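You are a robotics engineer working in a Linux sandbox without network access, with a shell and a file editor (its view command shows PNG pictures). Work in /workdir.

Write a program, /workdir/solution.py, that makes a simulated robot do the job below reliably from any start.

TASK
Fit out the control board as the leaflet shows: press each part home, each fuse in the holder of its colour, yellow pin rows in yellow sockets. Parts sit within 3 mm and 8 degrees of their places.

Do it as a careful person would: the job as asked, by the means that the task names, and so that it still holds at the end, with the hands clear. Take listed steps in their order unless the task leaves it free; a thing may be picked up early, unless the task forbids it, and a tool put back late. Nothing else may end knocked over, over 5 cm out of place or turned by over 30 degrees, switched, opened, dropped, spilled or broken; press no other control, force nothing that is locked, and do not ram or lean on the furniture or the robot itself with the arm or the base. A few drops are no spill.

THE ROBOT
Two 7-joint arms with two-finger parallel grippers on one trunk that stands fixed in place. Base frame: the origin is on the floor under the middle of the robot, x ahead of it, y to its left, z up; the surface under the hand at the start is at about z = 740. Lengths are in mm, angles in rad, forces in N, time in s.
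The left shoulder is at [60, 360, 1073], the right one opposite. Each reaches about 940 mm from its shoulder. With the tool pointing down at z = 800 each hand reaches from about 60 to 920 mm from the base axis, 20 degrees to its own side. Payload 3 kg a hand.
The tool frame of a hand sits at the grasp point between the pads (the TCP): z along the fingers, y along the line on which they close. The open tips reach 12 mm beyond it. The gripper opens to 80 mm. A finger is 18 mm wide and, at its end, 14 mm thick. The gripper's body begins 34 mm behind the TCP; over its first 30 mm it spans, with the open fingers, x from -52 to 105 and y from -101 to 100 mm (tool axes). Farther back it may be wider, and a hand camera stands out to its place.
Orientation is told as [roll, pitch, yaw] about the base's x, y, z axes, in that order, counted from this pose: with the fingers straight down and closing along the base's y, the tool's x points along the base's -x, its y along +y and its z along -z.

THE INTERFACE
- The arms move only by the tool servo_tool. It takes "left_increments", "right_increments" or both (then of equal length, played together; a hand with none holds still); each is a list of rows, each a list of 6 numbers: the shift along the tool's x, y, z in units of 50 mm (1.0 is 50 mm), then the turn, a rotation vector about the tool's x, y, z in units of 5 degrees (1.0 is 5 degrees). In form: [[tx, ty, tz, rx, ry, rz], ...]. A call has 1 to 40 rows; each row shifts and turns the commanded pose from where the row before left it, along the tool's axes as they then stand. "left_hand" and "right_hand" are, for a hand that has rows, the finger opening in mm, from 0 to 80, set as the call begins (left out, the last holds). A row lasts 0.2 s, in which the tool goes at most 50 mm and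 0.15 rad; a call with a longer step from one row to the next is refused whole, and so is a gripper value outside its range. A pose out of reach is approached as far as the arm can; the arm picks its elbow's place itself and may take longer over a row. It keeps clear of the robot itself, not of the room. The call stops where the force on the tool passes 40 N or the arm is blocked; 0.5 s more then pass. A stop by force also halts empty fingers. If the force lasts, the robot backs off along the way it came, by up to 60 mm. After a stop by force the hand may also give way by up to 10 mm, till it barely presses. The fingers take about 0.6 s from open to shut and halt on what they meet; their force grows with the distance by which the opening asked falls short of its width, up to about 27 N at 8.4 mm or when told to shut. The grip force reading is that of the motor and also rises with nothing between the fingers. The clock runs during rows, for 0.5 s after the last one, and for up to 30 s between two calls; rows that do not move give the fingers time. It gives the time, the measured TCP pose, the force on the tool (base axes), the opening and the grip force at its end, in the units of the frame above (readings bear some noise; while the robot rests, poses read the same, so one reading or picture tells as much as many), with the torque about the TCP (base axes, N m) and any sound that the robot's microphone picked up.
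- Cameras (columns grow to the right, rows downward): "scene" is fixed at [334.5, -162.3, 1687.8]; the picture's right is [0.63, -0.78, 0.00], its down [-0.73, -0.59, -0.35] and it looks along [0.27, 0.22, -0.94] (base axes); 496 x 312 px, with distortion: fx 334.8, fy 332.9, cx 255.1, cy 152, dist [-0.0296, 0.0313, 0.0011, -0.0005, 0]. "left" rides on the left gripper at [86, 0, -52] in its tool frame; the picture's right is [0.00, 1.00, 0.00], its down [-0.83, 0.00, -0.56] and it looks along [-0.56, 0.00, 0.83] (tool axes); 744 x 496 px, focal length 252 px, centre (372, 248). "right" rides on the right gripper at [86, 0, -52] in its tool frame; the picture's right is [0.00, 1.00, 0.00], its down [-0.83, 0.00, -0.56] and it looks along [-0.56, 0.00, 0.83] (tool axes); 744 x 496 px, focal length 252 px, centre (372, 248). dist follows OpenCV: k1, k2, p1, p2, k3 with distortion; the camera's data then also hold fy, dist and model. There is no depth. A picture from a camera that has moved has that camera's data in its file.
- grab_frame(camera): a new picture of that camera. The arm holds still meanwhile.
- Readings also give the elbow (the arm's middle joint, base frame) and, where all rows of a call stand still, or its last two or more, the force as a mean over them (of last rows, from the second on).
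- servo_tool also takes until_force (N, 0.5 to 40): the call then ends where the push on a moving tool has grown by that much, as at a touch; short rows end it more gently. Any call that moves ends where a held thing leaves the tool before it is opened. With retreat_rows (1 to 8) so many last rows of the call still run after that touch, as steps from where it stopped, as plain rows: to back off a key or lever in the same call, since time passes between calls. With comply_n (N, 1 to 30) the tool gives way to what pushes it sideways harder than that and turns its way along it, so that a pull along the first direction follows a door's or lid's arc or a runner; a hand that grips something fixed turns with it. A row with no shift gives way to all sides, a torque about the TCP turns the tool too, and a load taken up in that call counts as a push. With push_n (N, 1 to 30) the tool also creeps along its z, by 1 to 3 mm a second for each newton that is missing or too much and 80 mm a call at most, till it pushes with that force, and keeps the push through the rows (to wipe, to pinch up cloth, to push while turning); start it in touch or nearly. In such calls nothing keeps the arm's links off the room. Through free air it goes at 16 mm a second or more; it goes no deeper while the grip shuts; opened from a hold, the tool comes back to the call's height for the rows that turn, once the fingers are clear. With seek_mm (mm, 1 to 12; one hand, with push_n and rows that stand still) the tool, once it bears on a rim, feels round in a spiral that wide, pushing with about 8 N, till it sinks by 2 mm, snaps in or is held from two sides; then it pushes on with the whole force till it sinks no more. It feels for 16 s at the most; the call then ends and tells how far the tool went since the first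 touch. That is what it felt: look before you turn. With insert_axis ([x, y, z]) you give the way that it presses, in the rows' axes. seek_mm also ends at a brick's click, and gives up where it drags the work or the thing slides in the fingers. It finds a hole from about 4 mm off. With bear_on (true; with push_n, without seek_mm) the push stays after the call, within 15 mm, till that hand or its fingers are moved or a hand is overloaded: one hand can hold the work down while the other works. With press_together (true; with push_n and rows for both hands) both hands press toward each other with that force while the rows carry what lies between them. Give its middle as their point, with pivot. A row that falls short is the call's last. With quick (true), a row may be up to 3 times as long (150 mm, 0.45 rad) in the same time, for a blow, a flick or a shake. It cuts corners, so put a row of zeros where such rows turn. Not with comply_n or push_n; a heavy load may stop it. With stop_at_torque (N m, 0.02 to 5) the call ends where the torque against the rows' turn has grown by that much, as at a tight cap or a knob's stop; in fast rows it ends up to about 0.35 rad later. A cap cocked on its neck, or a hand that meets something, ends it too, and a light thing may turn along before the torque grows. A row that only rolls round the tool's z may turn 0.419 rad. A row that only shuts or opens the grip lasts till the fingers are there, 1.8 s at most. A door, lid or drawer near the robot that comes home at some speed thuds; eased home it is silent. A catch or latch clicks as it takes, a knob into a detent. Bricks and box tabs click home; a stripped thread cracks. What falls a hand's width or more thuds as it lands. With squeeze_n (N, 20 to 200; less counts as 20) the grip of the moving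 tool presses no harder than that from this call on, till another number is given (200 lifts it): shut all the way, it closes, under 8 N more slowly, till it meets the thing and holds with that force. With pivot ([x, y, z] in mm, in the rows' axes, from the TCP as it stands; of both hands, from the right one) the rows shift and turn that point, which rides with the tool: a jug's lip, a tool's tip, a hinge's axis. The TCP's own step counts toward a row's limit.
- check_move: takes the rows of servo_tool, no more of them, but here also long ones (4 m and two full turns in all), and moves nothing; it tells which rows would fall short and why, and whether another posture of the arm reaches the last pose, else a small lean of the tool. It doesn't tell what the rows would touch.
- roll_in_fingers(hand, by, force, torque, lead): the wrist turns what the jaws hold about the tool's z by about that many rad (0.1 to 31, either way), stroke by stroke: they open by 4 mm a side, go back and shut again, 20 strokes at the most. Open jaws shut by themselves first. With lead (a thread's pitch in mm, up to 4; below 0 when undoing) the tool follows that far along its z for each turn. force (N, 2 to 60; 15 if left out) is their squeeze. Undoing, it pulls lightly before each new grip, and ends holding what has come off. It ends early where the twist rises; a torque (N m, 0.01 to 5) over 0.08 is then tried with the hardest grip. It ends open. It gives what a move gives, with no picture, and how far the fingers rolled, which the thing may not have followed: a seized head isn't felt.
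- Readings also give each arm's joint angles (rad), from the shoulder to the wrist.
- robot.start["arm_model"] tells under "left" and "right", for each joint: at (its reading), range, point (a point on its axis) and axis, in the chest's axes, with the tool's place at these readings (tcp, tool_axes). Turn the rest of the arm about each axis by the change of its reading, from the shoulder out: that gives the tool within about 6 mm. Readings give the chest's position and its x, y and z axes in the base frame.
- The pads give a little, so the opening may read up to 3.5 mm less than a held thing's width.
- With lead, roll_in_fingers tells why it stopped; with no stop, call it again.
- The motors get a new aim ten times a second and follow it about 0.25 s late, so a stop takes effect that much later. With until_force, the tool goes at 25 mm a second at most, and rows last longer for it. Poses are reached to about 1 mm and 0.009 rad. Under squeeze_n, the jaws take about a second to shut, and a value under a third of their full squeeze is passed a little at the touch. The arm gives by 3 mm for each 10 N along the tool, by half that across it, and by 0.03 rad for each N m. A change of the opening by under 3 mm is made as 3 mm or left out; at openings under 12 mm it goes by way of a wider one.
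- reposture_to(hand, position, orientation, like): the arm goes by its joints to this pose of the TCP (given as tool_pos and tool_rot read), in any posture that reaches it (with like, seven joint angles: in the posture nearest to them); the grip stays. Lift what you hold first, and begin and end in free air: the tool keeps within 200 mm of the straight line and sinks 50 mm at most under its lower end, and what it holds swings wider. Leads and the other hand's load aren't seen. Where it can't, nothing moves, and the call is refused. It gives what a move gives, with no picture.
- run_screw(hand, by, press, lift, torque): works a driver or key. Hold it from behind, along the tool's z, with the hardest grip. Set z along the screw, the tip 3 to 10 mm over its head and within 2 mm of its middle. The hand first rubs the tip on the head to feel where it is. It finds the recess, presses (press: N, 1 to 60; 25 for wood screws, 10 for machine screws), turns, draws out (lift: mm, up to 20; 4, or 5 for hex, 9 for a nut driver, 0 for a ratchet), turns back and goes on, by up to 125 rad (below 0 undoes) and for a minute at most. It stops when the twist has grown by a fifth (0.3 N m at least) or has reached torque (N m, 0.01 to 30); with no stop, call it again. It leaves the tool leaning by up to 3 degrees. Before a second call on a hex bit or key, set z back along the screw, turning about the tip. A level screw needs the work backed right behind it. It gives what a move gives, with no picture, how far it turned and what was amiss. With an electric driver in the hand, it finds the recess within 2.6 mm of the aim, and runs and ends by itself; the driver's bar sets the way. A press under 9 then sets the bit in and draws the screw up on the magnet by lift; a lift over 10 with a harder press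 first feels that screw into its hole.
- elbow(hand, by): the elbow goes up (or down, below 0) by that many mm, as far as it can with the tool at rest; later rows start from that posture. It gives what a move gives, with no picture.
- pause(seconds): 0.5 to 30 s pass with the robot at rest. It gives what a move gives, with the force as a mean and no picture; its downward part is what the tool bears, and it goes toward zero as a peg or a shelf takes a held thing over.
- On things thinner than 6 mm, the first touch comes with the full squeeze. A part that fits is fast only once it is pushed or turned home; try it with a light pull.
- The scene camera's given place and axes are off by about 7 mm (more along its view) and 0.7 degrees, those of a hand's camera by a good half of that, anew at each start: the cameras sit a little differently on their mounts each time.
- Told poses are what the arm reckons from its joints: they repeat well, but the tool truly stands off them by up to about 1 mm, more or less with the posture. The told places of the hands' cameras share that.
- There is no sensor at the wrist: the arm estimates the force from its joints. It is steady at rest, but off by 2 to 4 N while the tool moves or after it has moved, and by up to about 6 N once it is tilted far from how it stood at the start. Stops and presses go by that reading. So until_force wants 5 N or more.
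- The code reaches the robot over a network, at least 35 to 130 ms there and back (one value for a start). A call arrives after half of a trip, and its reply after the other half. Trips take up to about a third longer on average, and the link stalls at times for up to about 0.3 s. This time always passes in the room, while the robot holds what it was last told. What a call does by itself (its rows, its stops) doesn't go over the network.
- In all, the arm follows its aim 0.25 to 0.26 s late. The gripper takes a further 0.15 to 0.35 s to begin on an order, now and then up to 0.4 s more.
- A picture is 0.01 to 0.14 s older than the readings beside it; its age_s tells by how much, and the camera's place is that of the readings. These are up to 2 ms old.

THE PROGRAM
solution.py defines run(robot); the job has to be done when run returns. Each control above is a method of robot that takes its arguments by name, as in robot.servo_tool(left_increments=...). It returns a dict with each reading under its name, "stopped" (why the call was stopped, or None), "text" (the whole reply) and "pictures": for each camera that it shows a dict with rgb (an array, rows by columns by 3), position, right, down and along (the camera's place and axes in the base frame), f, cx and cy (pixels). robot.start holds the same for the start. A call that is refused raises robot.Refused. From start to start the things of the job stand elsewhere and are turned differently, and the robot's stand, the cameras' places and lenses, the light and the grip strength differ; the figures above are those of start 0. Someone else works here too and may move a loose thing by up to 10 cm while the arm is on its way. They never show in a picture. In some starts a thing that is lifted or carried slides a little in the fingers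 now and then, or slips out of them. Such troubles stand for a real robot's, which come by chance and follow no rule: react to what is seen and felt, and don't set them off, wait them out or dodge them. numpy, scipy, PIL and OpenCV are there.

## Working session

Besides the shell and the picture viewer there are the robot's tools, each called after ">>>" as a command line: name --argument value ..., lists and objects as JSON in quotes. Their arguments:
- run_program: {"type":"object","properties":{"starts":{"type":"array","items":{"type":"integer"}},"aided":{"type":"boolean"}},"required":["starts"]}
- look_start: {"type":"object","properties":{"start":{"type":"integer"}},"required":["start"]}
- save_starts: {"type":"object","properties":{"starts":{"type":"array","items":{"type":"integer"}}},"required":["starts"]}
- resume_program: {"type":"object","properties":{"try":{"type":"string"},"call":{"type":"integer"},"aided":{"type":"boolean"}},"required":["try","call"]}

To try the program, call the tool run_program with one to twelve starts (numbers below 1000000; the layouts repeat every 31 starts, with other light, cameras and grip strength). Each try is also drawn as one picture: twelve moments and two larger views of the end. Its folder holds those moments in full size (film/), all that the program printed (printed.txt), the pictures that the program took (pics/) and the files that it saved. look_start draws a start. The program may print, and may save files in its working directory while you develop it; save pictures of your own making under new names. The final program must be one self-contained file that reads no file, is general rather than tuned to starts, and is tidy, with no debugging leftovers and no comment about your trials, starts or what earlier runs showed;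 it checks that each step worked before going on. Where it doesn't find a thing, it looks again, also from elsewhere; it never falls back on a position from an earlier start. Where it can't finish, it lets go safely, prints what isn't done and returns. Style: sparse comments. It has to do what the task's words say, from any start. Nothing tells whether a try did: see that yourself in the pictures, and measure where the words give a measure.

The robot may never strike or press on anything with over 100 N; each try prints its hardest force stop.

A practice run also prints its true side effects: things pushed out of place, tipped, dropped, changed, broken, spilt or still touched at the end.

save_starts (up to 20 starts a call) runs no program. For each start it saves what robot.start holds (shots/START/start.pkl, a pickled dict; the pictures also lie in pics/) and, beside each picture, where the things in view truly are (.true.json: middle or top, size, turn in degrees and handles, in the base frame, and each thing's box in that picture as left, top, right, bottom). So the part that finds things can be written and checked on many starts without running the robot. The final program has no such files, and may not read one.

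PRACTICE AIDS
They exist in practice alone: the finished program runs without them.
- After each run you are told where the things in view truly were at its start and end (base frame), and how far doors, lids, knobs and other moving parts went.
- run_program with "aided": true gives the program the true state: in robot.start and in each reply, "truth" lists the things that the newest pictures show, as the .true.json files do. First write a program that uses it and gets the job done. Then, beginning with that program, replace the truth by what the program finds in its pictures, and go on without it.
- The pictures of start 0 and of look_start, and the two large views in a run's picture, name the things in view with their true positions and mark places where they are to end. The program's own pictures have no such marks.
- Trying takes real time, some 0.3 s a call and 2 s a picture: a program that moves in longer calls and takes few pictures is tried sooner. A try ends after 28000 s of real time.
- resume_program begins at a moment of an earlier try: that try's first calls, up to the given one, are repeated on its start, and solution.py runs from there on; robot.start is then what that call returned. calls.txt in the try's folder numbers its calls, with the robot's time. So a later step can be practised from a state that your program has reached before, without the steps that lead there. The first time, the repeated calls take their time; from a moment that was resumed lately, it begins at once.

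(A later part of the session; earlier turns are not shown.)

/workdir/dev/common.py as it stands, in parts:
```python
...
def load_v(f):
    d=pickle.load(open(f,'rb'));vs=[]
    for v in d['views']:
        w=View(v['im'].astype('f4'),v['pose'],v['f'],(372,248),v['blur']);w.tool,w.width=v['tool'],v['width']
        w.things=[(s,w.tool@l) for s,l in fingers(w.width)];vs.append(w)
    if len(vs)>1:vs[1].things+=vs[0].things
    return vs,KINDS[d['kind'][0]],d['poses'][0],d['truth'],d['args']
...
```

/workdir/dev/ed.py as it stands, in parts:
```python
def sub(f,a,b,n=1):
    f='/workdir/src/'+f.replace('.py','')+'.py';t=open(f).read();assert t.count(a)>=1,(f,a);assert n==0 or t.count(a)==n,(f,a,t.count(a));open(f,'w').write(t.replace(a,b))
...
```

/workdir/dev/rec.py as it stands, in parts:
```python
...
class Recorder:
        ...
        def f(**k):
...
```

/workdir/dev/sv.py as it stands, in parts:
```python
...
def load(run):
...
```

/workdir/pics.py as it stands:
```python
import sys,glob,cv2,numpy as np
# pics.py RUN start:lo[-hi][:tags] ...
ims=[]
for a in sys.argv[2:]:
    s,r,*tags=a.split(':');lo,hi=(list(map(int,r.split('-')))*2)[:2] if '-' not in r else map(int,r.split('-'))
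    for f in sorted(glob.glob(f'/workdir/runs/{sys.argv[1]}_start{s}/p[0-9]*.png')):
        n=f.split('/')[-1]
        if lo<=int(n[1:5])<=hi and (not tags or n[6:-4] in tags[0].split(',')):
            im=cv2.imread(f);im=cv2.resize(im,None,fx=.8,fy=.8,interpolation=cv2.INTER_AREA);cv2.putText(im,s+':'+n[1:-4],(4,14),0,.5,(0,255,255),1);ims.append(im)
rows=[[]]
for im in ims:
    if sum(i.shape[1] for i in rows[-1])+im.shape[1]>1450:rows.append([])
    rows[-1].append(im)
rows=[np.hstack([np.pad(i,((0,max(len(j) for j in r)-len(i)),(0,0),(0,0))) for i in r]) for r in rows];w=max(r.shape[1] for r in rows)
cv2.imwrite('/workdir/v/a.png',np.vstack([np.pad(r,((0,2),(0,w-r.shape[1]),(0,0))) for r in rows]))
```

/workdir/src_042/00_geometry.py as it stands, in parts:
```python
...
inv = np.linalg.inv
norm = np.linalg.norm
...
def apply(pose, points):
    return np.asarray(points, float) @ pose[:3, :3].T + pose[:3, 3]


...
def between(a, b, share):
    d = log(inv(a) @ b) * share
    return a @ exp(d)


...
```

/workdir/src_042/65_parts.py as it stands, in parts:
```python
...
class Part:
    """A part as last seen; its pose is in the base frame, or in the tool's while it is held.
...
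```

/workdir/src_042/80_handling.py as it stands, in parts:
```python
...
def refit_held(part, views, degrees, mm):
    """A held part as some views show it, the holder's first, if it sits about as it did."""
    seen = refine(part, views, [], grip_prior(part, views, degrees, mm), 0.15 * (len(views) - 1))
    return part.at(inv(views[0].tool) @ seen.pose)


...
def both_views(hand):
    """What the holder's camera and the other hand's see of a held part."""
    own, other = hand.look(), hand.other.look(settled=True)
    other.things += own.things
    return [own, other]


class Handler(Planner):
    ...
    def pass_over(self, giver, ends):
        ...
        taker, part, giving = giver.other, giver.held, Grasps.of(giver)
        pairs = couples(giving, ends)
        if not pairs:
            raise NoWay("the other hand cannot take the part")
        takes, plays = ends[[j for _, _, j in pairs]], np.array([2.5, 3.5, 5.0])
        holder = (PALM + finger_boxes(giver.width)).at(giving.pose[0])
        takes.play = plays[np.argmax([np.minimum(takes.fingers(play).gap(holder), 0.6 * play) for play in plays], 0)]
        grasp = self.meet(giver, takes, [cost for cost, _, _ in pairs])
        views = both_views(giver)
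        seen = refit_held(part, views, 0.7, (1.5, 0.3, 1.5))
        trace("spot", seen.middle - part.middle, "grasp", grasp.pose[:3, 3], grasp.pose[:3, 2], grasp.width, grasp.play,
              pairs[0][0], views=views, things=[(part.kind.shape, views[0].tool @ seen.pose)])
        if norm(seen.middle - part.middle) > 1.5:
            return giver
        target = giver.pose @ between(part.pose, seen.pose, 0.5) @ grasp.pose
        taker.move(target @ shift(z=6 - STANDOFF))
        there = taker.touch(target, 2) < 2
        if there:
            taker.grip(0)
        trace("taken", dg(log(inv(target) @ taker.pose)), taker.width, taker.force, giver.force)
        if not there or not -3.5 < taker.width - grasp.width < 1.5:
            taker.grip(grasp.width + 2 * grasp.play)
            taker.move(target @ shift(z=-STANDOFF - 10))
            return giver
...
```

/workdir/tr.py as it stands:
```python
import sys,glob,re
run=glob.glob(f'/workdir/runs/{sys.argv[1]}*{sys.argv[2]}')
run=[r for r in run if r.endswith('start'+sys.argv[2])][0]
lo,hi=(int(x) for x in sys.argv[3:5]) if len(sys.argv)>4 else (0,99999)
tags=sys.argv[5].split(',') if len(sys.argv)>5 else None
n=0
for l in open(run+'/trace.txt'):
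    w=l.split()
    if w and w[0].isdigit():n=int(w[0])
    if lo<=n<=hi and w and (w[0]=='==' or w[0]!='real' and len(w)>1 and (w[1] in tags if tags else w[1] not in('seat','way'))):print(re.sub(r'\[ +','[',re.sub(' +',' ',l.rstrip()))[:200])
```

```bash
cd /workdir && python3 pics.py 042 2:810-835:gauge,spot 2:1179-1192:gauge,spot && python3 tr.py 042 8 490 1260 | grep -v -E ' (board|down|grip|before|after) ' | cut -c1-170 | head -150
```

```text
492 pressed 30.0 [-0.07 -0.3 0.69] [3.5 0.4 28.3] True
== 4 radio True False [([-1.3, -0.5, 0.2], -89.0, 0)] ck 496
496 route 5 red fuse 21.33 right [690. -241. 757.] 90.0 True
501 hover [-1.05 1.37 -0.02] 1.9 True | true [1.8 -1.7 1. ] -2.4
514 gauge right [-1.4 0.08 2.3 ] [0.6 1.14 1.06] 1.17 1000.0 | true [-0.7 -0.6 0.1] -1.0
523 spot [0.43 0.12 -0.33] grasp [0. 0. 21.8] [0. -0. -1.] 4.6 5.0 8.95 | true [-0.7 0.9 -1. ] -1.3
526 taken [0.12 -0.17 -0.29 0.12 -0.15 0.36] 3.8 [-0.6 2.6 0.5] [-1.1 0.8 2.4]
535 gauge left [1.95 0.76 0.27] [-1.17 -0.67 -2.22] 0.55 1000.0 | true [0.6 -0.2 0.1] 0.2
537 !! reposture_to stopped (left hand): the held thing left the tool; the commanded pose is now the measured one []
537 TROUBLE the red fuse slipped out at [492. -44. 828.]
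551 inspect [357. -28. 746.] red fuse 2.77 1000.0 | true [0.7 0.2 0.3] -3.0
551 route 5 red fuse 19.52 right [355. -31. 743.] 90.0 True
556 hover [0.14 0.3 -0.04] 1.12 True | true [0.5 -0. -0.2] -2.7
567 gauge right [-0.91 0.06 0.79] [0.38 -0.12 0.75] 1.11 1000.0 | true [-0.4 -0.7 0.5] -2.4
577 spot [1.7 0.13 -1.44] grasp [0. 0. 21.8] [0. -0. -1.] 4.6 5.0 8.41 | true [0.6 -1.1 -0.3] -1.9
586 gauge right [0.37 0.17 -0.25] [-0.13 0.51 -1.02] 0.92 1000.0 | true [-0.3 -0.7 0.5] -1.3
596 spot [1.66 0.01 -1.42] grasp [0. 0. 21.8] [0. -0. -1.] 4.6 5.0 8.36 | true [1.3 -0.5 -0.4] -1.6
605 gauge right [-1.46 -0.22 2. ] [0.66 -1.13 1.26] 1.14 1000.0 | true [0. -0.5 0.2] -1.0
615 spot [1.71 0.09 -1.64] grasp [0. 0. 20.8] [0. -0. -1.] 4.6 5.0 8.33 | true [0.8 -1. -0.4] 0.3
624 gauge right [0.1 -0. -0.11] [0.09 0.14 0.18] 1.11 1000.0 | true [-0.2 -0.2 1. ] -1.4
634 spot [1.9 0.11 -1.69] grasp [0. 0. 20.8] [0. -0. -1.] 4.6 5.0 8.33 | true [0.9 -0.2 -0.7] -0.9
634 TROUBLE the part does not go in
637 laid [-0.34 0.3 -1.08] 0.92
648 inspect [439. 8. 746.] red fuse 2.06 449.59 | true [0.6 0.7 -0.1] -3.0
648 route 5 red fuse 19.46 right [438. 7. 743.] 90.0 True
654 hover [1.81 1.4 -0.02] 1.73 True | true [1.5 0.2 0.7] -3.0
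665 gauge right [-1.15 0.23 0.95] [0.6 -0.69 -0.12] 1.05 1000.0 | true [-0.8 -0.7 0.7] -0.3
675 spot [2.22 0.04 -1.78] grasp [0. 0. 20.8] [0. -0. -1.] 4.6 5.0 8.23 | true [0.7 -1.1 -0.3] -0.8
684 gauge right [-0.69 -0.38 2.02] [0.66 0.76 2.18] 1.35 1000.0 | true [-0.2 -0.8 0.4] -2.5
688 !! reposture_to stopped (right hand): the held thing left the tool; the commanded pose is now the measured one ['heard: thud']
688 TROUBLE the red fuse slipped out at [540. 44. 868.]
704 inspect [509. 199. 746.] red fuse 2.71 606.3 | true [1.2 0. 0.6] -3.0
704 route 5 red fuse 22.65 left [511. 204. 743.] 90.0 True
708 hover [0.1 -0.24 -0.08] 2.14 True | true [1.2 -0.2 0.7] -1.5
719 gauge left [-0.14 0.15 -0.63] [-1.01 5.71 -0.27] 0.83 1000.0 | true [0.5 0.2 0.3] 2.2
726 spot [-0.39 0.26 0.39] grasp [0. 4.66 20.19] [-0. -0.26 -0.97] 18.92 5.0 12.05 | true [-0.4 -0.4 0.3] 1.5
729 taken [-0.19 -0.11 0.09 -0.21 0.35 -0.11] 17.9 [1.6 1.7 1.6] [-1.7 0.2 1.7]
736 !! reposture_to stopped (right hand): the held thing left the tool; the commanded pose is now the measured one ['heard: thud']
736 TROUBLE the red fuse slipped out at [528. 33. 869.]
752 inspect [578. 24. 760.] red fuse 1.39 36.27 | true [0.7 1.4 0.1] -3.0
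752 route 5 red fuse 48.17 right [579. 26. 757.] 90.0 False
758 hover [0.98 0.41 -0.08] 1.19 True | true [0.6 -0.3 -0.1] -2.4
765 laid [-0.33 -0.61 -0.46] 1.28
774 inspect [439. 8. 746.] red fuse 2.21 58.69 | true [0.9 0.4 0.7] -3.0
774 route 5 red fuse 24.61 right [437. 8. 743.] 90.0 True
779 hover [0.77 1.98 -0.06] 1.99 True | true [1.2 -0.6 1.1] -3.0
790 gauge right [-0.56 0.09 0.99] [0.31 -0.77 0.86] 1.16 986.9 | true [-0.4 -0.2 0. ] -1.6
800 spot [0.23 -0.04 -0.57] grasp [0. -4.4 19.22] [0. 0.26 -0.97] 18.92 5.0 10.76 | true [-1.5 -0.3 0.1] -1.6
803 taken [-0. 0.26 0.11 -0.01 0.27 -0.33] 17.9 [0. 1.4 3.9] [0.4 0.4 0.4]
812 gauge left [-1.11 0.13 1.23] [-0.65 -1. 0.89] 0.53 1000.0 | true [0.6 -0.3 0.3] 2.2
819 check [-0.14 0.09 -0.05] [0.28 -0.16 -0.63] -0.97 [-0.06 -5.55 20.54] | true [2.2 0.5 0. ] 2.6
827 push (0, 0) [-0.09 0.02 9.74] [0.24 0.31 5.44] [-0.08 0.36 0.37] [5.3 0.2 26.6] True 17.9
835 pressed 30.0 [0.52 0.57 -0.15] [1.8 -1. 29.7] True
== 5 red fuse True False [([-0.1, -0.0, 0.6], -90.0, 1)] ck 839
839 route 6 blue fuse 19.25 right [669. -347. 757.] 90.0 True
845 hover [0.35 -0.95 -0.1 ] 1.31 True | true [0.3 0.2 -0.3] -2.2
858 gauge right [-0.52 0.19 0.63] [0.85 0.23 -0.01] 1.08 1000.0 | true [0.4 -0.6 0.4] -1.4
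868 spot [1.96 0. -1.72] grasp [0. 0. 21.8] [0. -0. -1.] 4.6 5.0 8.07 | true [1.6 -0.8 0. ] -1.9
877 gauge right [-0.14 0. -0.02] [-0.05 -0.16 -0.14] 1.06 1000.0 | true [-0.2 -0.9 0.9] -1.2
887 spot [2.12 0.07 -1.72] grasp [0. 0. 21.8] [0. -0. -1.] 4.6 5.0 8.08 | true [1.2 -1.2 -0.2] -1.2
896 gauge right [0.05 -0. 0. ] [-0.02 -0.08 -0.04] 1.05 1000.0 | true [-0.5 -0.5 0.5] -0.3
906 spot [1.72 0.04 -1.58] grasp [0. 0. 21.8] [0. -0. -1.] 4.6 5.0 8.12 | true [1.3 -0.8 -0.6] -0.6
915 gauge right [-2. -0.1 0.78] [-0.39 0.83 0.47] 1.15 1000.0 | true [-0.2 -0.6 0.4] -1.1
925 spot [1.79 0.16 -1.62] grasp [0. 0. 19.8] [0. -0. -1.] 4.6 5.0 7.17 | true [0.8 -0.3 0.5] -0.8
925 TROUBLE the part does not go in
928 laid [-0.17 0.08 0.44] 0.92
939 inspect [438. 8. 746.] blue fuse 1.11 601.44 | true [0.6 -0.3 0.1] -3.0
939 route 6 blue fuse 19.54 right [438. 8. 743.] 90.0 True
945 hover [2.02 0.51 0.01] 1.83 True | true [1.6 0.2 0.8] -2.0
956 gauge right [-1.26 0.01 0.76] [0.83 0.19 2.27] 1.28 1000.0 | true [-0. 0.1 0.7] -1.7
966 spot [2.18 0.09 -1.83] grasp [0. 0. 21.8] [0. -0. -1.] 4.6 5.0 8.85 | true [1.7 -0.8 0.5] -1.4
975 gauge right [-0.04 -0.07 -0.03] [0.23 0.25 0.45] 1.36 1000.0 | true [0.3 -0.5 0.5] -2.3
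985 spot [1.85 0.06 -0.35] grasp [0. 0. 21.8] [0. -0. -1.] 4.6 5.0 8.81 | true [1.4 -0.7 0.3] -1.0
994 gauge right [-0.64 -0.02 1.75] [-0.03 -0.08 -0.71] 1.39 1000.0 | true [-1. -0.3 0.9] -2.3
1004 spot [2.32 0.13 -1.99] grasp [0. 0. 21.8] [0. -0. -1.] 4.6 5.0 8.38 | true [0.8 -0.7 0.5] -1.0
1006 !! reposture_to stopped (right hand): the held thing left the tool; the commanded pose is now the measured one ['heard: thud']
1006 TROUBLE the blue fuse slipped out at [553. 64. 854.]
1022 inspect [518. 149. 760.] blue fuse 2.08 973.85 | true [0.7 0.5 0. ] -3.0
1022 route 6 blue fuse 19.7 left [521. 151. 757.] 90.0 True
1027 hover [0.91 -0.45 0.04] 2.0 True | true [0.6 -0.6 -0.2] -2.6
1038 gauge left [0.59 0.04 -1.08] [-0.56 0.55 0.4 ] 0.45 859.67 | true [2. -0. 0.7] -0.8
1045 spot [1.22 0.29 -0.69] grasp [0. 0. 21.8] [0. -0. -1.] 4.6 5.0 9.04 | true [3.6 0.7 0.2] -1.5
1048 taken [0.17 0.24 -0.08 0.46 0.17 0.22] 3.8 [0.7 -0.1 1.7] [1.3 1.7 1.3]
1057 gauge right [-1.31 -0.47 -1.42] [0.84 0.97 2.71] 0.78 1000.0 | true [-0. -0. 0.3] -1.8
1064 check [-0.28 0.1 -0.35] [-0.02 -0.05 0.06] -1.0 [-2.08 0.12 20.12] | true [-0.9 0.9 0.2] 0.8
1069 push (0, 0) [0.17 -0.18 10.07] [0.3 -1.08 4.97] [-0.05 0.79 4.11] [4. 1.5 30.7] False 4.2
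1070 eased [-0.31 1.3 4.09] [3.1 0.5 0.9]
1073 risen 0.1 0.0 [0.1 -0.04 0.11 -0.41 -0.38 0.21]
1076 risen 0.2 -0.05 [0.09 -0.12 0.15 -0.14 -0.72 0.15]
1079 risen 5.4 -0.14 [0.2 -0.17 0.22 0.01 -1.52 0.05]
1082 risen 7.9 -0.29 [0.27 -0.22 0.27 0.13 -1.41 -0.1 ]
1085 risen 10.2 0.05 [0.25 -0.17 0.29 0.1 -1.61 0.24]
1094 gauge right [-0.05 -0.1 -0.43] [-0.25 0.22 0.2 ] 0.82 1000.0 | true [-0.4 -0. 0.7] -2.0
1101 check [-0.21 0.05 -0.28] [0.05 0. 0.05] -1.0 [-2.2 0.29 19.68] | true [-1.2 0.4 -0.1] 1.8
1108 push (0, 0) [-0.09 0.26 9.63] [0.31 -0.85 4.92] [-0.33 0.06 4.06] [4.1 1.5 28.8] False 3.8
1109 eased [-0.43 0.37 4.23] [0.9 -0.1 1.2]
1112 risen 0.0 0.0 [0.14 -0.24 -0.03 0.39 -0.56 0.04]
1115 risen 0.0 -0.03 [0.16 -0.11 -0.06 0.31 -0.5 0.04]
1118 risen 5.7 -0.06 [0.13 -0.23 0.21 0.57 -2.26 -0.01]
1121 risen 8.5 0.04 [0.15 -0.21 0.23 0.5 -2.26 0.09]
1124 risen 10.6 0.12 [0.16 -0.18 0.25 0.68 -2.14 0.18]
1133 gauge right [0.07 0.01 -0.13] [0.69 -0.39 0.36] 0.69 1000.0 | true [-0.5 -0.4 0.9] -1.2
1140 check [-0.35 -0.02 -0.49] [0.16 0. 0.19] -1.0 [-2. 0.08 19.57] | true [-0.4 0.5 0.2] 0.7
1146 push (0, 0) [0.07 0.06 9.65] [0.66 -0.54 5.47] [0.18 -0.64 4.88] [2.1 -0.3 29.7] False 3.8
1147 eased [-0.25 0.59 4.87] [2.2 1.3 0.8]
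1157 push (0.7, 0.5) [1.17 0.7 9.87] [0.68 0.37 5.66] [-0.45 0.82 4.48] [3.3 0.7 30. ] False 3.8
1158 eased [-0.66 1.85 4.46] [2.4 2.9 -0.4]
1161 risen 0.0 0.0 [0.12 -0.18 0.22 0.69 -2.22 -0.02]
1164 risen 0.1 0.07 [0.15 -0.15 0.24 0.66 -2.21 0.07]
1167 risen 6.0 0.04 [0.29 -0.22 0.22 0.79 -2.23 0.03]
1170 risen 8.2 0.22 [0.33 -0.23 0.23 0.52 -2.13 0.21]
1173 risen 10.7 0.07 [0.2 -0.2 0.25 0.91 -2.1 0.05]
1174 TROUBLE the part does not go in
1177 laid [0.26 0.18 -1.01] 5.13
1188 inspect [435. 7. 746.] blue fuse 2.26 1000.0 | true [0.5 0.3 -0.3] -3.0
1188 route 6 blue fuse 23.79 left [439. 9. 743.] 90.0 True
1192 hover [-0.64 -0.11 0.01] 0.98 True | true [1. -0.2 0.2] -2.4
1202 gauge left [0.94 0.07 -1.09] [-0.16 -0.02 0.3 ] 0.44 910.03 | true [1.7 0.2 0.5] -1.0
1209 spot [1.05 0.32 -0.73] grasp [0. 0. 21.8] [0. 0. -1.] 4.6 5.0 9.26 | true [2.7 0.8 -0.1] -1.8
1212 taken [-0.29 0. -0.06 0.15 0.51 -0.31] 3.8 [0.8 0. 2.3] [0.6 1.7 1.1]
1221 gauge right [-0.58 -0.45 -0.83] [2.08 1.73 1.85] 0.8 1000.0 | true [-0.5 -0.2 0.5] -1.2
1228 check [-0.17 -0.04 -0.21] [0.2 -0.02 0.1 ] -1.0 [-1.3 -0.25 21.25] | true [-0.7 0.4 -0.3] 1.8
1236 push (0, 0) [0.24 0.02 9.64] [0.75 -0.39 5.54] [0.06 -0.17 -1.07] [1.9 -0.1 25.8] True 3.8
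1244 pressed 30.0 [0.09 0.51 -0.05] [1.9 2. 29. ] True
== 6 blue fuse True False [([-0.5, -0.9, 0.6], -89.0, 0)] ck 1248
1248 route 7 relay 11.71 right [508. -315. 762.] 90.0 True
1252 hover [-2.46 -0.95 0.14] 0.49 True | true [0.9 -1.3 1. ] 0.5
```

View /workdir/v/a.png

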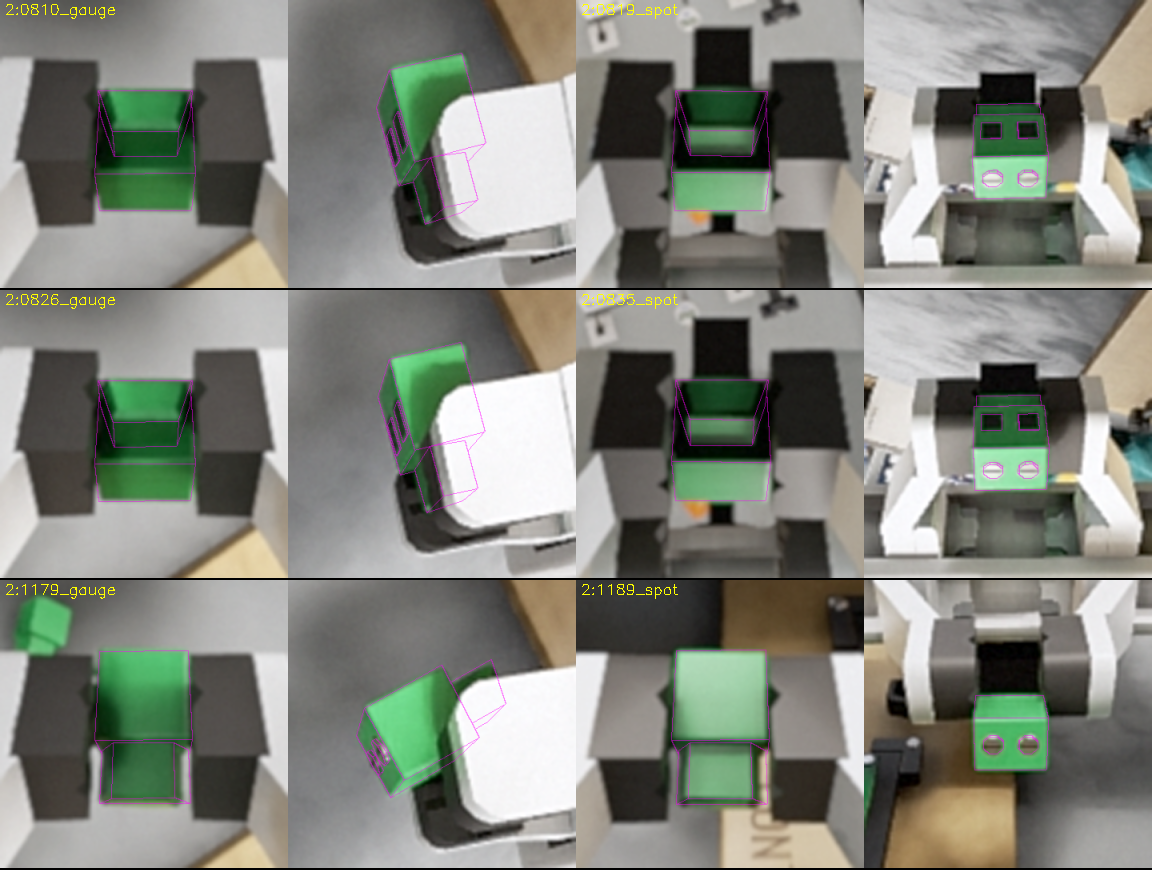

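```bash
cd /workdir && python3 tr.py 042 15 636 935 | grep -v -E ' (board|down|before|after|risen) ' | cut -c1-150 | head -60; echo; python3 tr.py 042 0 685 760 | cut -c1-150 | head -40; echo;  python3 tr.py 042 18 445 600 | cut -c1-150 | head -40
```

```text
== 5 red fuse True False [([-0.2, -0.5, 1.1], 90.0, 0)] ck 638
638 route 6 blue fuse 46.54 right [634. -145. 756.] 90.0 False
644 hover [-0.3 -0.38 -0.01] 1.53 True | true [0.4 0.3 0.3] -2.6
647 grip 18.0 18.92 34.1 False
651 laid [1.89 0.06 -0.43] 1.29
660 inspect [454. 8. 746.] blue fuse 2.11 340.08 | true [0.2 -0.9 0. ] -3.0
660 route 6 blue fuse 19.46 right [455. 8. 742.] 90.0 True
664 hover [0.01 -0.49 -0.07] 1.66 True | true [0.3 0.5 0.2] -2.8
667 grip 17.3 18.47 34.0 False
675 gauge right [0.06 0.42 -0.48] [0.26 -0.59 -0.94] 0.55 468.74 | true [1. -0.7 0.4] -0.1
684 spot [0.34 -0.19 -0.34] grasp [-0. 0. 21.8] [0. 0. -1.] 4.6 5.0 9.77 | true [0.9 -0.8 0.7] -1.7
687 taken [0.1 -0.17 -0.06 -0.34 -0.49 0.29] 4.1 [0.9 -2.1 2.8] [-0.5 1.4 1.5]
696 gauge left [0.08 0.37 -0.56] [-1.47 2.79 2.88] 0.62 782.77 | true [0.1 -0.4 0.4] -1.9
702 check [-0.07 -0.03 -0.06] [-0.09 0.43 -0.13] -1.0 [-0.46 0.1 20.94] | true [0.3 -0.3 0.4] 1.6
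710 push (0, 0) [0.28 -0.09 9.87] [0.18 0.21 7.27] [-0.32 -0.58 3.08] [4.5 -2.4 29.7] False 4.1
711 eased [-0.82 -0.98 4.87] [2.8 -1. 2.2]
718 push (0.7, 0.5) [0.78 0.51 10.28] [0.69 1.41 5.08] [0.48 0.9 4.68] [3.4 -1.9 29.4] False 4.1
719 eased [-0.54 -0.7 7.17] [0.9 -1.8 1.9]
725 push (-0.7, -0.5) [-0.61 -0.49 8.77] [-0.2 0.01 4.87] [-1.05 -0.43 3.38] [4.7 -3.7 30.4] False 4.1
726 eased [-1.16 -1.04 3.47] [2.4 -3.4 0.1]
749 gauge left [-0.05 -0.3 -2.62] [0.26 -1.14 0.23] 0.73 1000.0 | true [0.9 0. 0.7] -1.3
755 check [0.24 -0.05 0.42] [0.16 0.55 -0.1 ] -1.0 [-0.08 0.28 18.32] | true [0.6 0.4 1.5] 1.4
764 push (0, 0) [0.65 -0.68 10.29] [0.15 0.02 7.88] [-0.57 -0.72 6.18] [6. -3. 26.1] False 4.1
765 eased [-0.65 -1.29 6.28] [3.3 -1.6 0.2]
774 push (0.7, 0.5) [0.95 0.4 9.89] [0.66 0.9 7.49] [0.61 0.1 7.58] [1.7 -2.4 28.1] False 4.1
775 eased [-0.06 -0.9 7.69] [1.8 -1.1 1.4]
783 push (-0.7, -0.5) [-0.94 -0.68 9.18] [-0.32 -0.26 7.38] [-0.78 -0.44 6.08] [3.7 -3.4 28.8] False 4.1
784 eased [-0.92 -1.29 5.99] [2.6 -2.4 -0.4]
790 push (-0.5, 0.7) [-0.61 0.98 10.08] [-0.6 1.01 7.48] [-0.85 -0.41 5.98] [2.3 -2.5 29. ] False 4.1
791 eased [-1.56 -1.78 5.98] [1.6 -2.1 0.7]
800 push (0.5, -0.7) [0.24 -0.58 10.08] [0.2 0.05 7.49] [0.35 0. 7.38] [2.2 -1.1 29.1] False 4.1
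801 eased [-1.11 -1.41 7.78] [2.2 -0.4 1.6]
825 gauge left [-0.27 -0.07 0.22] [0.48 0.34 -0.11] 0.77 1000.0 | true [0.3 -0.1 0.1] -1.9
831 check [0.2 -0.04 0.36] [0. 0.56 -0.05] -1.0 [-0.45 0.2 18.53] | true [0.3 0.6 0.6] 1.4
839 push (0, 0) [-0.19 0.26 9.49] [0.31 0.16 6.69] [-0.94 -0.7 3.99] [5.3 -2.5 29.6] False 4.1
840 eased [-0.98 -0.86 4.09] [2.7 -1.7 0.8]
856 TROUBLE the part does not go in
859 laid [-0.33 0.48 0.16] 5.13
870 inspect [453. 8. 746.] blue fuse 2.62 350.5 | true [0.2 0.1 0.1] -3.0
870 route 6 blue fuse 29.15 right [451. 9. 742.] 90.0 True
874 hover [-0.2 -0.35 -0.03] 1.87 True | true [-0. -0.3 -0.2] -2.5
877 grip 17.3 18.47 33.5 False
885 gauge right [0.76 0.42 -0.44] [0.17 0.05 -0.76] 0.57 478.75 | true [0.7 -0.7 0.9] 0.3
894 spot [0.48 -0.15 -0.4 ] grasp [-0. 0. 21.8] [0. -0. -1.] 4.6 5.0 9.01 | true [0.7 -0.1 0.1] -2.2
897 taken [-0.02 -0.04 0.16 -0.04 0.61 -0.08] 4.1 [0.9 -3.6 3.3] [-0.7 1.1 0.5]
906 gauge left [0.22 0.17 -0.81] [1.14 2.05 1.03] 0.49 850.96 | true [0.3 0.1 0.3] -1.2
912 check [-0.11 -0.01 -0.05] [0.13 0.82 -0.36] -1.0 [0.39 0.54 21.06] | true [0.7 0.2 0.4] -0.0
916 push (0, 0) [-0.18 -0.18 9.59] [-0.71 -0.61 7.29] [0.42 0.11 -1.4 ] [2.7 -3.1 24.9] True 4.1
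924 pressed 30.0 [-0.55 -0.03 0.19] [2.4 -1.1 29.7] True
== 6 blue fuse True False [([-0.6, 0.7, 1.1], -90.0, 0)] ck 928
928 route 7 relay 50.28 right [797. -258. 751.] 90.0 False
934 hover [-0.22 -0.09 -0.1 ] 0.78 True | true [0.4 -0.7 0.2] 0.7

685 after -0.19 | true [-0.8 -0.1 0.2] 0.0
== 5 red fuse True False [([-0.3, -0.1, 0.7], 90.0, 0)] ck 685
685 route 6 blue fuse 57.58 right [541. -142. 756.] 90.0 False
690 hover [-1.09 -1. -0.14] 0.96 True | true [0.9 0.4 0.5] -2.8
692 down [-0.03 -0.23 0.07 0.58 -0.04 1.1 ] 2.5 [-3. -0.6 3.8]
693 grip 17.3 23.8 0.0 True
695 TROUBLE the blue fuse is not to be had at [541. -142. 756.]
704 inspect [541. -142. 760.] blue fuse 1.26 519.06 | true [0.5 0. -0.2] -3.0
704 route 6 blue fuse 59.85 right [544. -150. 756.] 90.0 False
708 hover [-0.3 0.45 -0.06] 1.19 True | true [0.6 0.2 0.5] -3.0
710 down [-0.06 -0.21 0.11 0.37 0.47 1.17] 2.5 [-1.2 -0.7 2.8]
711 grip 17.3 19.22 0.5 True
713 TROUBLE the blue fuse is not to be had at [544. -150. 756.]
722 inspect [544. -150. 760.] blue fuse 1.46 321.68 | true [0.8 -0.2 0.5] -3.0
722 route 6 blue fuse 64.61 right [542. -151. 756.] 90.0 False
726 hover [0.7 -0.48 0.01] 1.22 True | true [0.5 -0.2 0.1] -2.9
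728 down [0.31 0.24 -0.22 -0.53 0.11 0.61] 2.5 [-0.1 -1. 0. ]
729 grip 16.7 21.93 0.0 True
731 TROUBLE the blue fuse is not to be had at [542. -151. 756.]
740 inspect [542. -151. 760.] blue fuse 1.41 1000.0 | true [0.6 0.4 0.1] -3.0
740 route 6 blue fuse 70.65 right [539. -152. 756.] 90.0 False
744 hover [-0.82 -0.03 -0.06] 1.45 True | true [0.6 1.2 0.3] -2.9
746 down [0.16 0.21 -0.03 0.06 -0.38 0.93] 2.5 [-0.3 -1.9 1.6]
747 grip 18.1 19.66 18.6 True
751 laid [0.61 -0.35 -0.8 ] 1.72

445 pressed 30.0 [-0.86 0.4 0.87] [1.5 -0.4 30.3] True
449 after 1.07 | true [-0.4 -0.6 0.3] 0.0
== 2 driver True False [([0.6, -0.0, 0.5], -90.0, 0)] ck 449
449 route 3 driver 57.6 left [730. 20. 750.] 106.61 False
454 nudge 7.23 right [-0.1 -0.21 0.18 0.52 -25.4 -0.68] -24.53 [-0.7 2.8 -0.3]
455 TROUBLE the driver is not to be had at [730. 32. 750.]
465 inspect [730. 32. 746.] driver 0.72 1000.0 | true [1.1 0.6 1.5] -0.3
465 route 3 driver 58.38 left [723. 36. 750.] 105.26 False
471 nudge 12.06 left [0.29 -0.11 0.03 1.04 25.1 0.8 ] 24.53 [1.3 1.1 0.3]
472 TROUBLE the driver is not to be had at [725. 48. 750.]
479 inspect [725. 48. 746.] driver 1.51 1000.0 | true [-0.5 -0.3 0.2] -1.6
479 route 3 driver 56.79 left [725. 47. 750.] 106.61 False
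484 nudge 9.09 left [0.29 -0.11 -0.09 0.32 24.6 2.13] 24.53 [-0.8 -3.5 3.9]
485 TROUBLE the driver is not to be had at [727. 59. 750.]
494 inspect [727. 59. 746.] driver 1.15 1000.0 | true [-0.1 0.2 0.6] -1.6
494 route 3 driver 56.43 left [726. 59. 750.] 106.61 False
499 nudge 8.77 left [0.23 0. 0.2 -0.29 24.74 0.43] 24.53 [0. -0.1 0.7]
500 TROUBLE the driver is not to be had at [728. 71. 750.]
509 inspect [728. 71. 746.] driver 1.58 1000.0 | true [-0.5 -0.1 0.2] -1.6
509 route 3 driver 57.39 left [726. 69. 750.] 106.61 False
513 hover [-0.01 -0.15 -0.02] 1.08 True | true [-0.5 0. 0.2] -1.2
515 down [-0.08 -0. -0.13 -0.01 -1.02 -0.13] 0.0 [-0.5 0.3 1. ]
516 grip 19.0 26.1 0.0 True
518 TROUBLE the driver is not to be had at [726. 69. 750.]
526 inspect [726. 69. 746.] driver 1.52 1000.0 | true [0. 0.1 0.1] 3.0
526 route 3 driver 24.98 left [727. 69. 750.] 90.0 True
531 hover [-0.35 0.15 -0.01] 1.39 True | true [0.2 0.1 0.3] 2.5
533 down [0.22 0.07 -0.07 -0.45 0.06 0.17] 0.0 [1.7 0.9 1.5]
534 grip 15.1 15.33 23.0 False
544 gauge left [0.22 -0.06 -0.9 ] [0.87 -2.87 1.55] 1.33 1000.0 | true [0.3 0.1 -0.8] -0.9
552 spot [-0.64 0.19 0.96] grasp [0. 2.47 21.8 ] [-0. -0.26 -0.97] 8.8 5.0 9.61 | true [-0.1 -0.6 0.1] 0.5
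555 taken [-0.02 -0.04 0.44 -0.39 -0. -0.09] 8.2 [0.5 -1.4 2.9] [0.1 1.2 -0.7]
565 gauge right [-0.2 0.37 1.19] [-0.04 -0.18 0.16] 1.05 1000.0 | true [-0.2 -1.5 0.9] 0.6
571 check [-0.06 -0.11 0.13] [0.05 0.04 0.04] -0.97 [-0.35 2.56 23.09] | true [-0.2 -0.2 0.7] 0.8
571 board [0.04 0.28 0.09 -0.13 -0.18 0.05] [0.67]
579 push (0, 0) [-0.38 -0.11 8.69] [-0.16 0.44 4.89] [0.06 0.24 0.16] [2.3 -1.1 29.6] True 8.2
585 before | true [-0.7 0.1 -0.2] 0.0
585 board [0.05 0.19 0.06 -0.2 0.07 -0.14] [0.66]
587 pressed 30.0 [-0.26 0.11 1.22] [4.5 2.1 28.8] True
591 after 1.52 | true [-1.5 0.1 0.5] 0.0
```

```bash
cd /workdir && sed -n 1,200p dev/common.py | grep -n "def " ; grep -n "def run_views" -A16 dev/common.py; sed -n 1,30p dev/t_held.py
```

```text
5:def dg(v):return np.r_[np.degrees(v[:3]),v[3:6]]
6:def show(ps,pose,sc=3):
15:def hcat(out):
18:def vcat(out):
23:def literals(text,a,b):
26:def tune(a,b,cost,refit,rounds=5,h=.3,skip=()):
30:    def made(x):
34:    def _one(k):
46:def ck(run,name):
49:def shot(run,n,b,width):
53:def load_v(f):
60:def run_views(run,b,lo=0,hi=99999):
74:def cks(run):
60:def run_views(run,b,lo=0,hi=99999):
61-    """{call: View} of a run's pictures, with the mounts of checkpoint b"""
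62-    fs=sorted(glob.glob(f'/workdir/runs/{run}/pics/*.png'),key=lambda f:int(f.split('/')[-1].split('_')[0]))[3:]
63-    rd={};out={};k=0
64-    for l in open(f'/workdir/runs/{run}/log.txt'):
65-        m=re.match(r'(\w+_(tool_pos|tool_rot|gripper_width)): (.*)',l)
66-        if m:rd[m[1]]=eval(m[3])
67-        m=re.match(r"## (\d+) grab_frame \{'camera': '(\w+)'",l)
68-        if m:
69-            f=fs[k];k+=1;n=int(m[1]);assert m[2] in f
70-            if lo<=n<=hi and m[2]!='scene':
71-                h=b.hands[m[2]=='right'];d=json.load(open(f[:-3]+'json'));d['rgb']=cv2.imread(f)[...,::-1]
72-                old=dict(h.readings);h.readings.update(rd);out[n]=h.look(d);h.readings.update(old)
73-    return out
74-def cks(run):
75-    return sorted(int(f.split('/ck')[-1][:-4]) for f in glob.glob(f'/workdir/runs/{run}/ck*.pkl'))
exec(open('/workdir/dev/common.py').read())
import collections
def one(f):
    vs,kind,pose,t,args=load_v(f);rng=np.random.default_rng(int(f.split('/')[-1][1:5]));tool=vs[0].tool;t0=time.time()
    part=Part(kind,inv(tool)@pose,100);m=shift(*part.middle);out=[]
    for size in(0,1):
        d=rng.uniform(-1,1,3)*(5,5,25)*size
        seen=measure_held(part.at(m@shift(d[0],0,d[1])@turn(y=d[2])@inv(m)@part.pose),vs);p=tool@seen.pose
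        e=t['centre']-apply(p,kind.shape.centre);dt=t['tilt']-np.degrees(np.arccos(p[2,2]));dy=(t['yaw']-np.degrees(np.arctan2(p[1,0],p[0,0]))+90*(3-len(kind.twins)))%(180*(3-len(kind.twins)))-90*(3-len(kind.twins))
        out.append((norm(e),dt,dy,seen.lead,*plainness(seen.at(p),vs,[])))
    return f.split('/')[-2][9:]+':'+f.split('/')[-1][1:5],kind.name,np.array(out),time.time()-t0
c=collections.Counter();fs=[]
for f in sorted(glob.glob(f'/workdir/runs/{sys.argv[1]}_*/v*_gauge.pkl')):
    k=pickle.load(open(f,'rb'))['kind'][0];run=f.split('/')[-2];c[k,run]+=1
    if c[k,run]<=2:fs.append(f)
with Pool(2) as p:res=sorted(p.map(one,fs),key=lambda r:r[1])
for k in KINDS:
    a=np.array([r[2] for r in res if r[1]==k]);print(k,len(a),'median',np.median(abs(a[:,0]),0),'min lead/sharp/gain',a[:,0,3:].min(0))
for r in res:
    if (abs(r[2][:,:2])>(1.8,4)).any() or (abs(r[2][:,2])>100).any():print(r[0],r[1],*r[2].round(2))
print(np.mean([r[3] for r in res])/2)
```

```bash
cd /workdir && sed -n 53,59p dev/common.py && cat > dev/t_spot.py <<'E'
exec(open('/workdir/dev/common.py').read())
def num(f):return int(f.split('/')[-1][1:5])
def one(f):
    d=f.rsplit('/',1)[0];n=num(f)
    gs=sorted(glob.glob(d+'/v*_gauge.pkl'));g=[x for x in gs if num(x)<n][-1];nx=[x for x in gs if num(x)>n]
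    gv,kind,gp,_,_=load_v(g);vs,kind,pose,t,args=load_v(f)
    part=Part(kind,inv(gv[0].tool)@gp,100)
    own=refit_held(part,vs[:1],0.7,(2,.3,2)).middle-part.middle
    both=apply(inv(vs[0].tool)@pose,kind.shape.centre)-part.middle
    after=pickle.load(open(nx[0],'rb'))['args'] if nx else None
    return d.split('start')[-1],n,kind.name,own,both,after and after[0]==pickle.load(open(g,'rb'))['args'][0],after and after[1],after and num(nx[0])-n
fs=sorted(glob.glob('/workdir/runs/042_*/v*_spot.pkl'))
with Pool(2) as p:res=p.map(one,fs)
o=np.array([norm(r[3]) for r in res]);b=np.array([norm(r[4]) for r in res])
print(len(res),'own',np.percentile(o,[50,75,90,95]).round(2),'both',np.percentile(b,[50,75,90,95]).round(2),(b>1.5).sum())
for r in res:
    if norm(r[3])>.6 or norm(r[4])>1.5:print(*r[:3],round(norm(r[3]),2),r[3].round(1),round(norm(r[4]),2),r[4].round(1),r[5],np.round(r[6],1),r[7])
pickle.dump(res,open('/tmp/spot.pkl','wb'))
E
export OMP_NUM_THREADS=1; time python3 dev/t_spot.py
```

```text
def load_v(f):
    d=pickle.load(open(f,'rb'));vs=[]
    for v in d['views']:
        w=View(v['im'].astype('f4'),v['pose'],v['f'],(372,248),v['blur']);w.tool,w.width=v['tool'],v['width']
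        w.things=[(s,w.tool@l) for s,l in fingers(w.width)];vs.append(w)
    if len(vs)>1:vs[1].things+=vs[0].things
    return vs,KINDS[d['kind'][0]],d['poses'][0],d['truth'],d['args']
141 own [0.25 0.35 0.47 0.58] both [0.7  1.3  1.93 2.37] 30
0 1120 plug 1.01 [ 0.5 -0.1  0.9] 1.07 [-0.1 -0.1  1.1] False [-0.4 -0.   0.2] 40
15 363 driver 0.31 [0.1 0.1 0.3] 1.69 [ 1.6 -0.  -0.6] True [ 0.  -0.  -0.1] 7
16 571 red fuse 0.61 [ 0.4 -0.1  0.4] 0.7 [0.  0.1 0.7] False [ 0.7  0.4 -0.1] 11
16 824 plug 0.72 [0.2 0.1 0.7] 1.08 [-0.7  0.   0.8] False [-0.3  0.7  0.5] 11
18 683 red fuse 0.76 [-0.3 -0.3 -0.6] 0.9 [-0.1 -0.5 -0.8] False [ 0.6  0.2 -0.6] 15
18 842 relay 0.66 [-0.1  0.6  0.3] 0.83 [ 0.4  0.7 -0.1] False [ 0.3  0.6 -0.4] 15
2 819 plug 0.22 [ 0.1 -0.   0.2] 2.17 [-1.9 -0.1  1.1] True [-0.1 -0.   0. ] 7
2 835 plug 0.29 [ 0.1 -0.1  0.3] 1.78 [-1.5 -0.   0.9] True [-0.3  0.1  0.1] 8
2 853 plug 0.35 [ 0.1 -0.1  0.3] 1.73 [-1.4 -0.2  0.9] True [ 0.  -0.1  0.1] 7
2 869 plug 0.25 [ 0.1 -0.1  0.2] 1.51 [-1.3  0.   0.8] True [-0.  -0.  -0.4] 30
2 909 plug 0.34 [ 0.1 -0.1  0.3] 1.64 [-1.3 -0.1  1. ] True [ 0.  -0.1  0.1] 8
2 927 plug 0.25 [ 0.  -0.1  0.2] 1.68 [-1.5 -0.1  0.8] True [-0.2 -0.   0.1] 7
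2 943 plug 0.23 [ 0.1 -0.1  0.2] 1.76 [-1.5 -0.   0.9] True [-0.4  0.1  0.1] 8
2 960 plug 0.42 [ 0.2 -0.2  0.3] 1.59 [-1.2 -0.1  1. ] True [-0.9  0.1 -0. ] 30
2 1000 plug 0.19 [ 0.1 -0.   0.2] 1.96 [-1.7 -0.2  0.9] True [-0.2  0.1 -0. ] 8
2 1018 plug 0.28 [ 0.1 -0.1  0.2] 1.92 [-1.7 -0.2  0.9] True [ 0.4  0.  -0.3] 8
2 1036 plug 0.36 [ 0.2 -0.1  0.3] 1.86 [-1.6 -0.2  1. ] True [-0.3 -0.   0.3] 8
2 1054 plug 0.26 [ 0.1 -0.1  0.2] 1.77 [-1.5 -0.2  0.9] True [-0.   0.2 -0.2] 29
2 1093 plug 0.4 [ 0.2 -0.2  0.3] 1.93 [-1.6 -0.2  1.1] True [ 0.  -0.   0.1] 8
2 1111 plug 0.31 [ 0.1 -0.2  0.2] 1.73 [-1.5 -0.1  0.9] True [-0.2 -0.   0.1] 8
2 1129 plug 0.29 [ 0.1 -0.2  0.2] 1.72 [-1.5 -0.2  0.8] True [-0.1  0.  -0. ] 8
2 1147 plug 0.32 [ 0.1 -0.1  0.3] 1.87 [-1.6 -0.1  1. ] True [-0.1  0.6  0.6] 32
20 961 plug 2.28 [ 1.2 -0.4  1.9] 1.94 [ 0.8 -0.3  1.7] True [ 2.1 -0.1  1.5] 7
8 577 red fuse 0.13 [-0.1  0.  -0.1] 2.23 [ 1.7  0.1 -1.4] True [ 0.4  0.2 -0.2] 9
8 596 red fuse 0.14 [-0.1  0.  -0.1] 2.18 [ 1.7  0.  -1.4] True [-1.5 -0.2  2. ] 9
8 615 red fuse 0.21 [-0.1  0.  -0.2] 2.37 [ 1.7  0.1 -1.6] True [ 0.1 -0.  -0.1] 9
8 634 red fuse 0.26 [-0.1  0.  -0.2] 2.55 [ 1.9  0.1 -1.7] True [-1.2  0.2  0.9] 31
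8 675 red fuse 0.18 [-0.1  0.1 -0.2] 2.85 [ 2.2  0.  -1.8] True [-0.7 -0.4  2. ] 9
8 868 blue fuse 0.24 [-0.1  0.1 -0.2] 2.61 [ 2.   0.  -1.7] True [-0.1  0.  -0. ] 9
8 887 blue fuse 0.16 [-0.1  0.1 -0.1] 2.73 [ 2.1  0.1 -1.7] True [ 0. -0.  0.] 9
8 906 blue fuse 0.19 [-0.1  0.  -0.2] 2.33 [ 1.7  0.  -1.6] True [-2.  -0.1  0.8] 9
8 925 blue fuse 0.33 [-0.1  0.1 -0.3] 2.42 [ 1.8  0.2 -1.6] True [-1.3  0.   0.8] 31
8 966 blue fuse 0.22 [-0.1  0.1 -0.2] 2.85 [ 2.2  0.1 -1.8] True [-0.  -0.1 -0. ] 9
8 985 blue fuse 0.94 [0.5 0.1 0.8] 1.88 [ 1.8  0.1 -0.3] True [-0.6 -0.   1.8] 9
8 1004 blue fuse 0.22 [-0.1  0.  -0.2] 3.06 [ 2.3  0.1 -2. ] False [ 0.6  0.  -1.1] 34
real	0m5.456s
user	0m8.141s
sys	0m1.471s
```

```bash
cd /workdir && cat > dev/t_spot2.py <<'E'
exec(open('/workdir/dev/common.py').read())
res=pickle.load(open('/tmp/spot.pkl','rb'));X=[];Y=[];S=[]
for s,n,k,own,both,same,after,dn in res:
    if same or after is None or dn>16:continue
    d=pickle.load(open(f'/workdir/runs/042_start{s}/v{n:04d}_spot.pkl','rb'));g,t=[v['tool'] for v in d['views']]
    b=(inv(t)@g)[:3,:3]@both
    X.append(b[[0,2]]);Y.append(np.array(after)[[0,2]])
X,Y=np.array(X),np.array(Y);print(len(X))
for i in(0,1):
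    A=np.c_[X[:,i],np.ones(len(X))];c=np.linalg.lstsq(A,Y[:,i],rcond=None)[0];print('xz'[i],c,np.std(Y[:,i]),np.std(Y[:,i]-A@c),np.std(X[:,i]))
E
python3 dev/t_spot2.py
```

```text
102
x [0.39 0.05] 0.6637971442418615 0.6497274200568367 0.344875551287031
z [-0.32 -0.04] 0.8135393171343769 0.7971922886582619 0.514975176048554
```

```bash
cd /workdir && cp -r src src_042b && python3 - <<'E'
exec(open('/workdir/dev/ed.py').read())
sub('src/80_handling.py','''        views = both_views(giver)
        seen = refit_held(part, views, 0.7, (1.5, 0.3, 1.5))
''','''        views = both_views(giver)
        if norm(refit_held(part, views[:1], 0.7, (2, 0.3, 2)).middle - part.middle) > 1.3:
            return giver
        seen = refit_held(part, views, 0.7, (1.5, 0.3, 1.5))
''')
sub('src/80_handling.py','''        if norm(seen.middle - part.middle) > 1.5:
            return giver
        target = giver.pose @ between(part.pose, seen.pose, 0.5) @ grasp.pose
''','''        share = 0.5 * (norm(seen.middle - part.middle) < 4)
        target = giver.pose @ between(part.pose, seen.pose, share) @ grasp.pose
''')
E
cat dev/ed.py; diff -r src src_042; python3 pics.py 042 18:449-531:inspect
```

```text
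def sub(f,a,b,n=1):
    f='/workdir/src/'+f.replace('.py','')+'.py';t=open(f).read();assert t.count(a)>=1,(f,a);assert n==0 or t.count(a)==n,(f,a,t.count(a));open(f,'w').write(t.replace(a,b))
def cut(f,a,b,new):
    f='/workdir/src/'+f.replace('.py','')+'.py';t=open(f).read();i=t.index(a);j=t.index(b,i) if b else len(t);open(f,'w').write(t[:i]+new+t[j:])Traceback (most recent call last):
  File "<stdin>", line 2, in <module>
  File "<string>", line 2, in sub
FileNotFoundError: [Errno 2] No such file or directory: '/workdir/src/src/80_handling.py'
```

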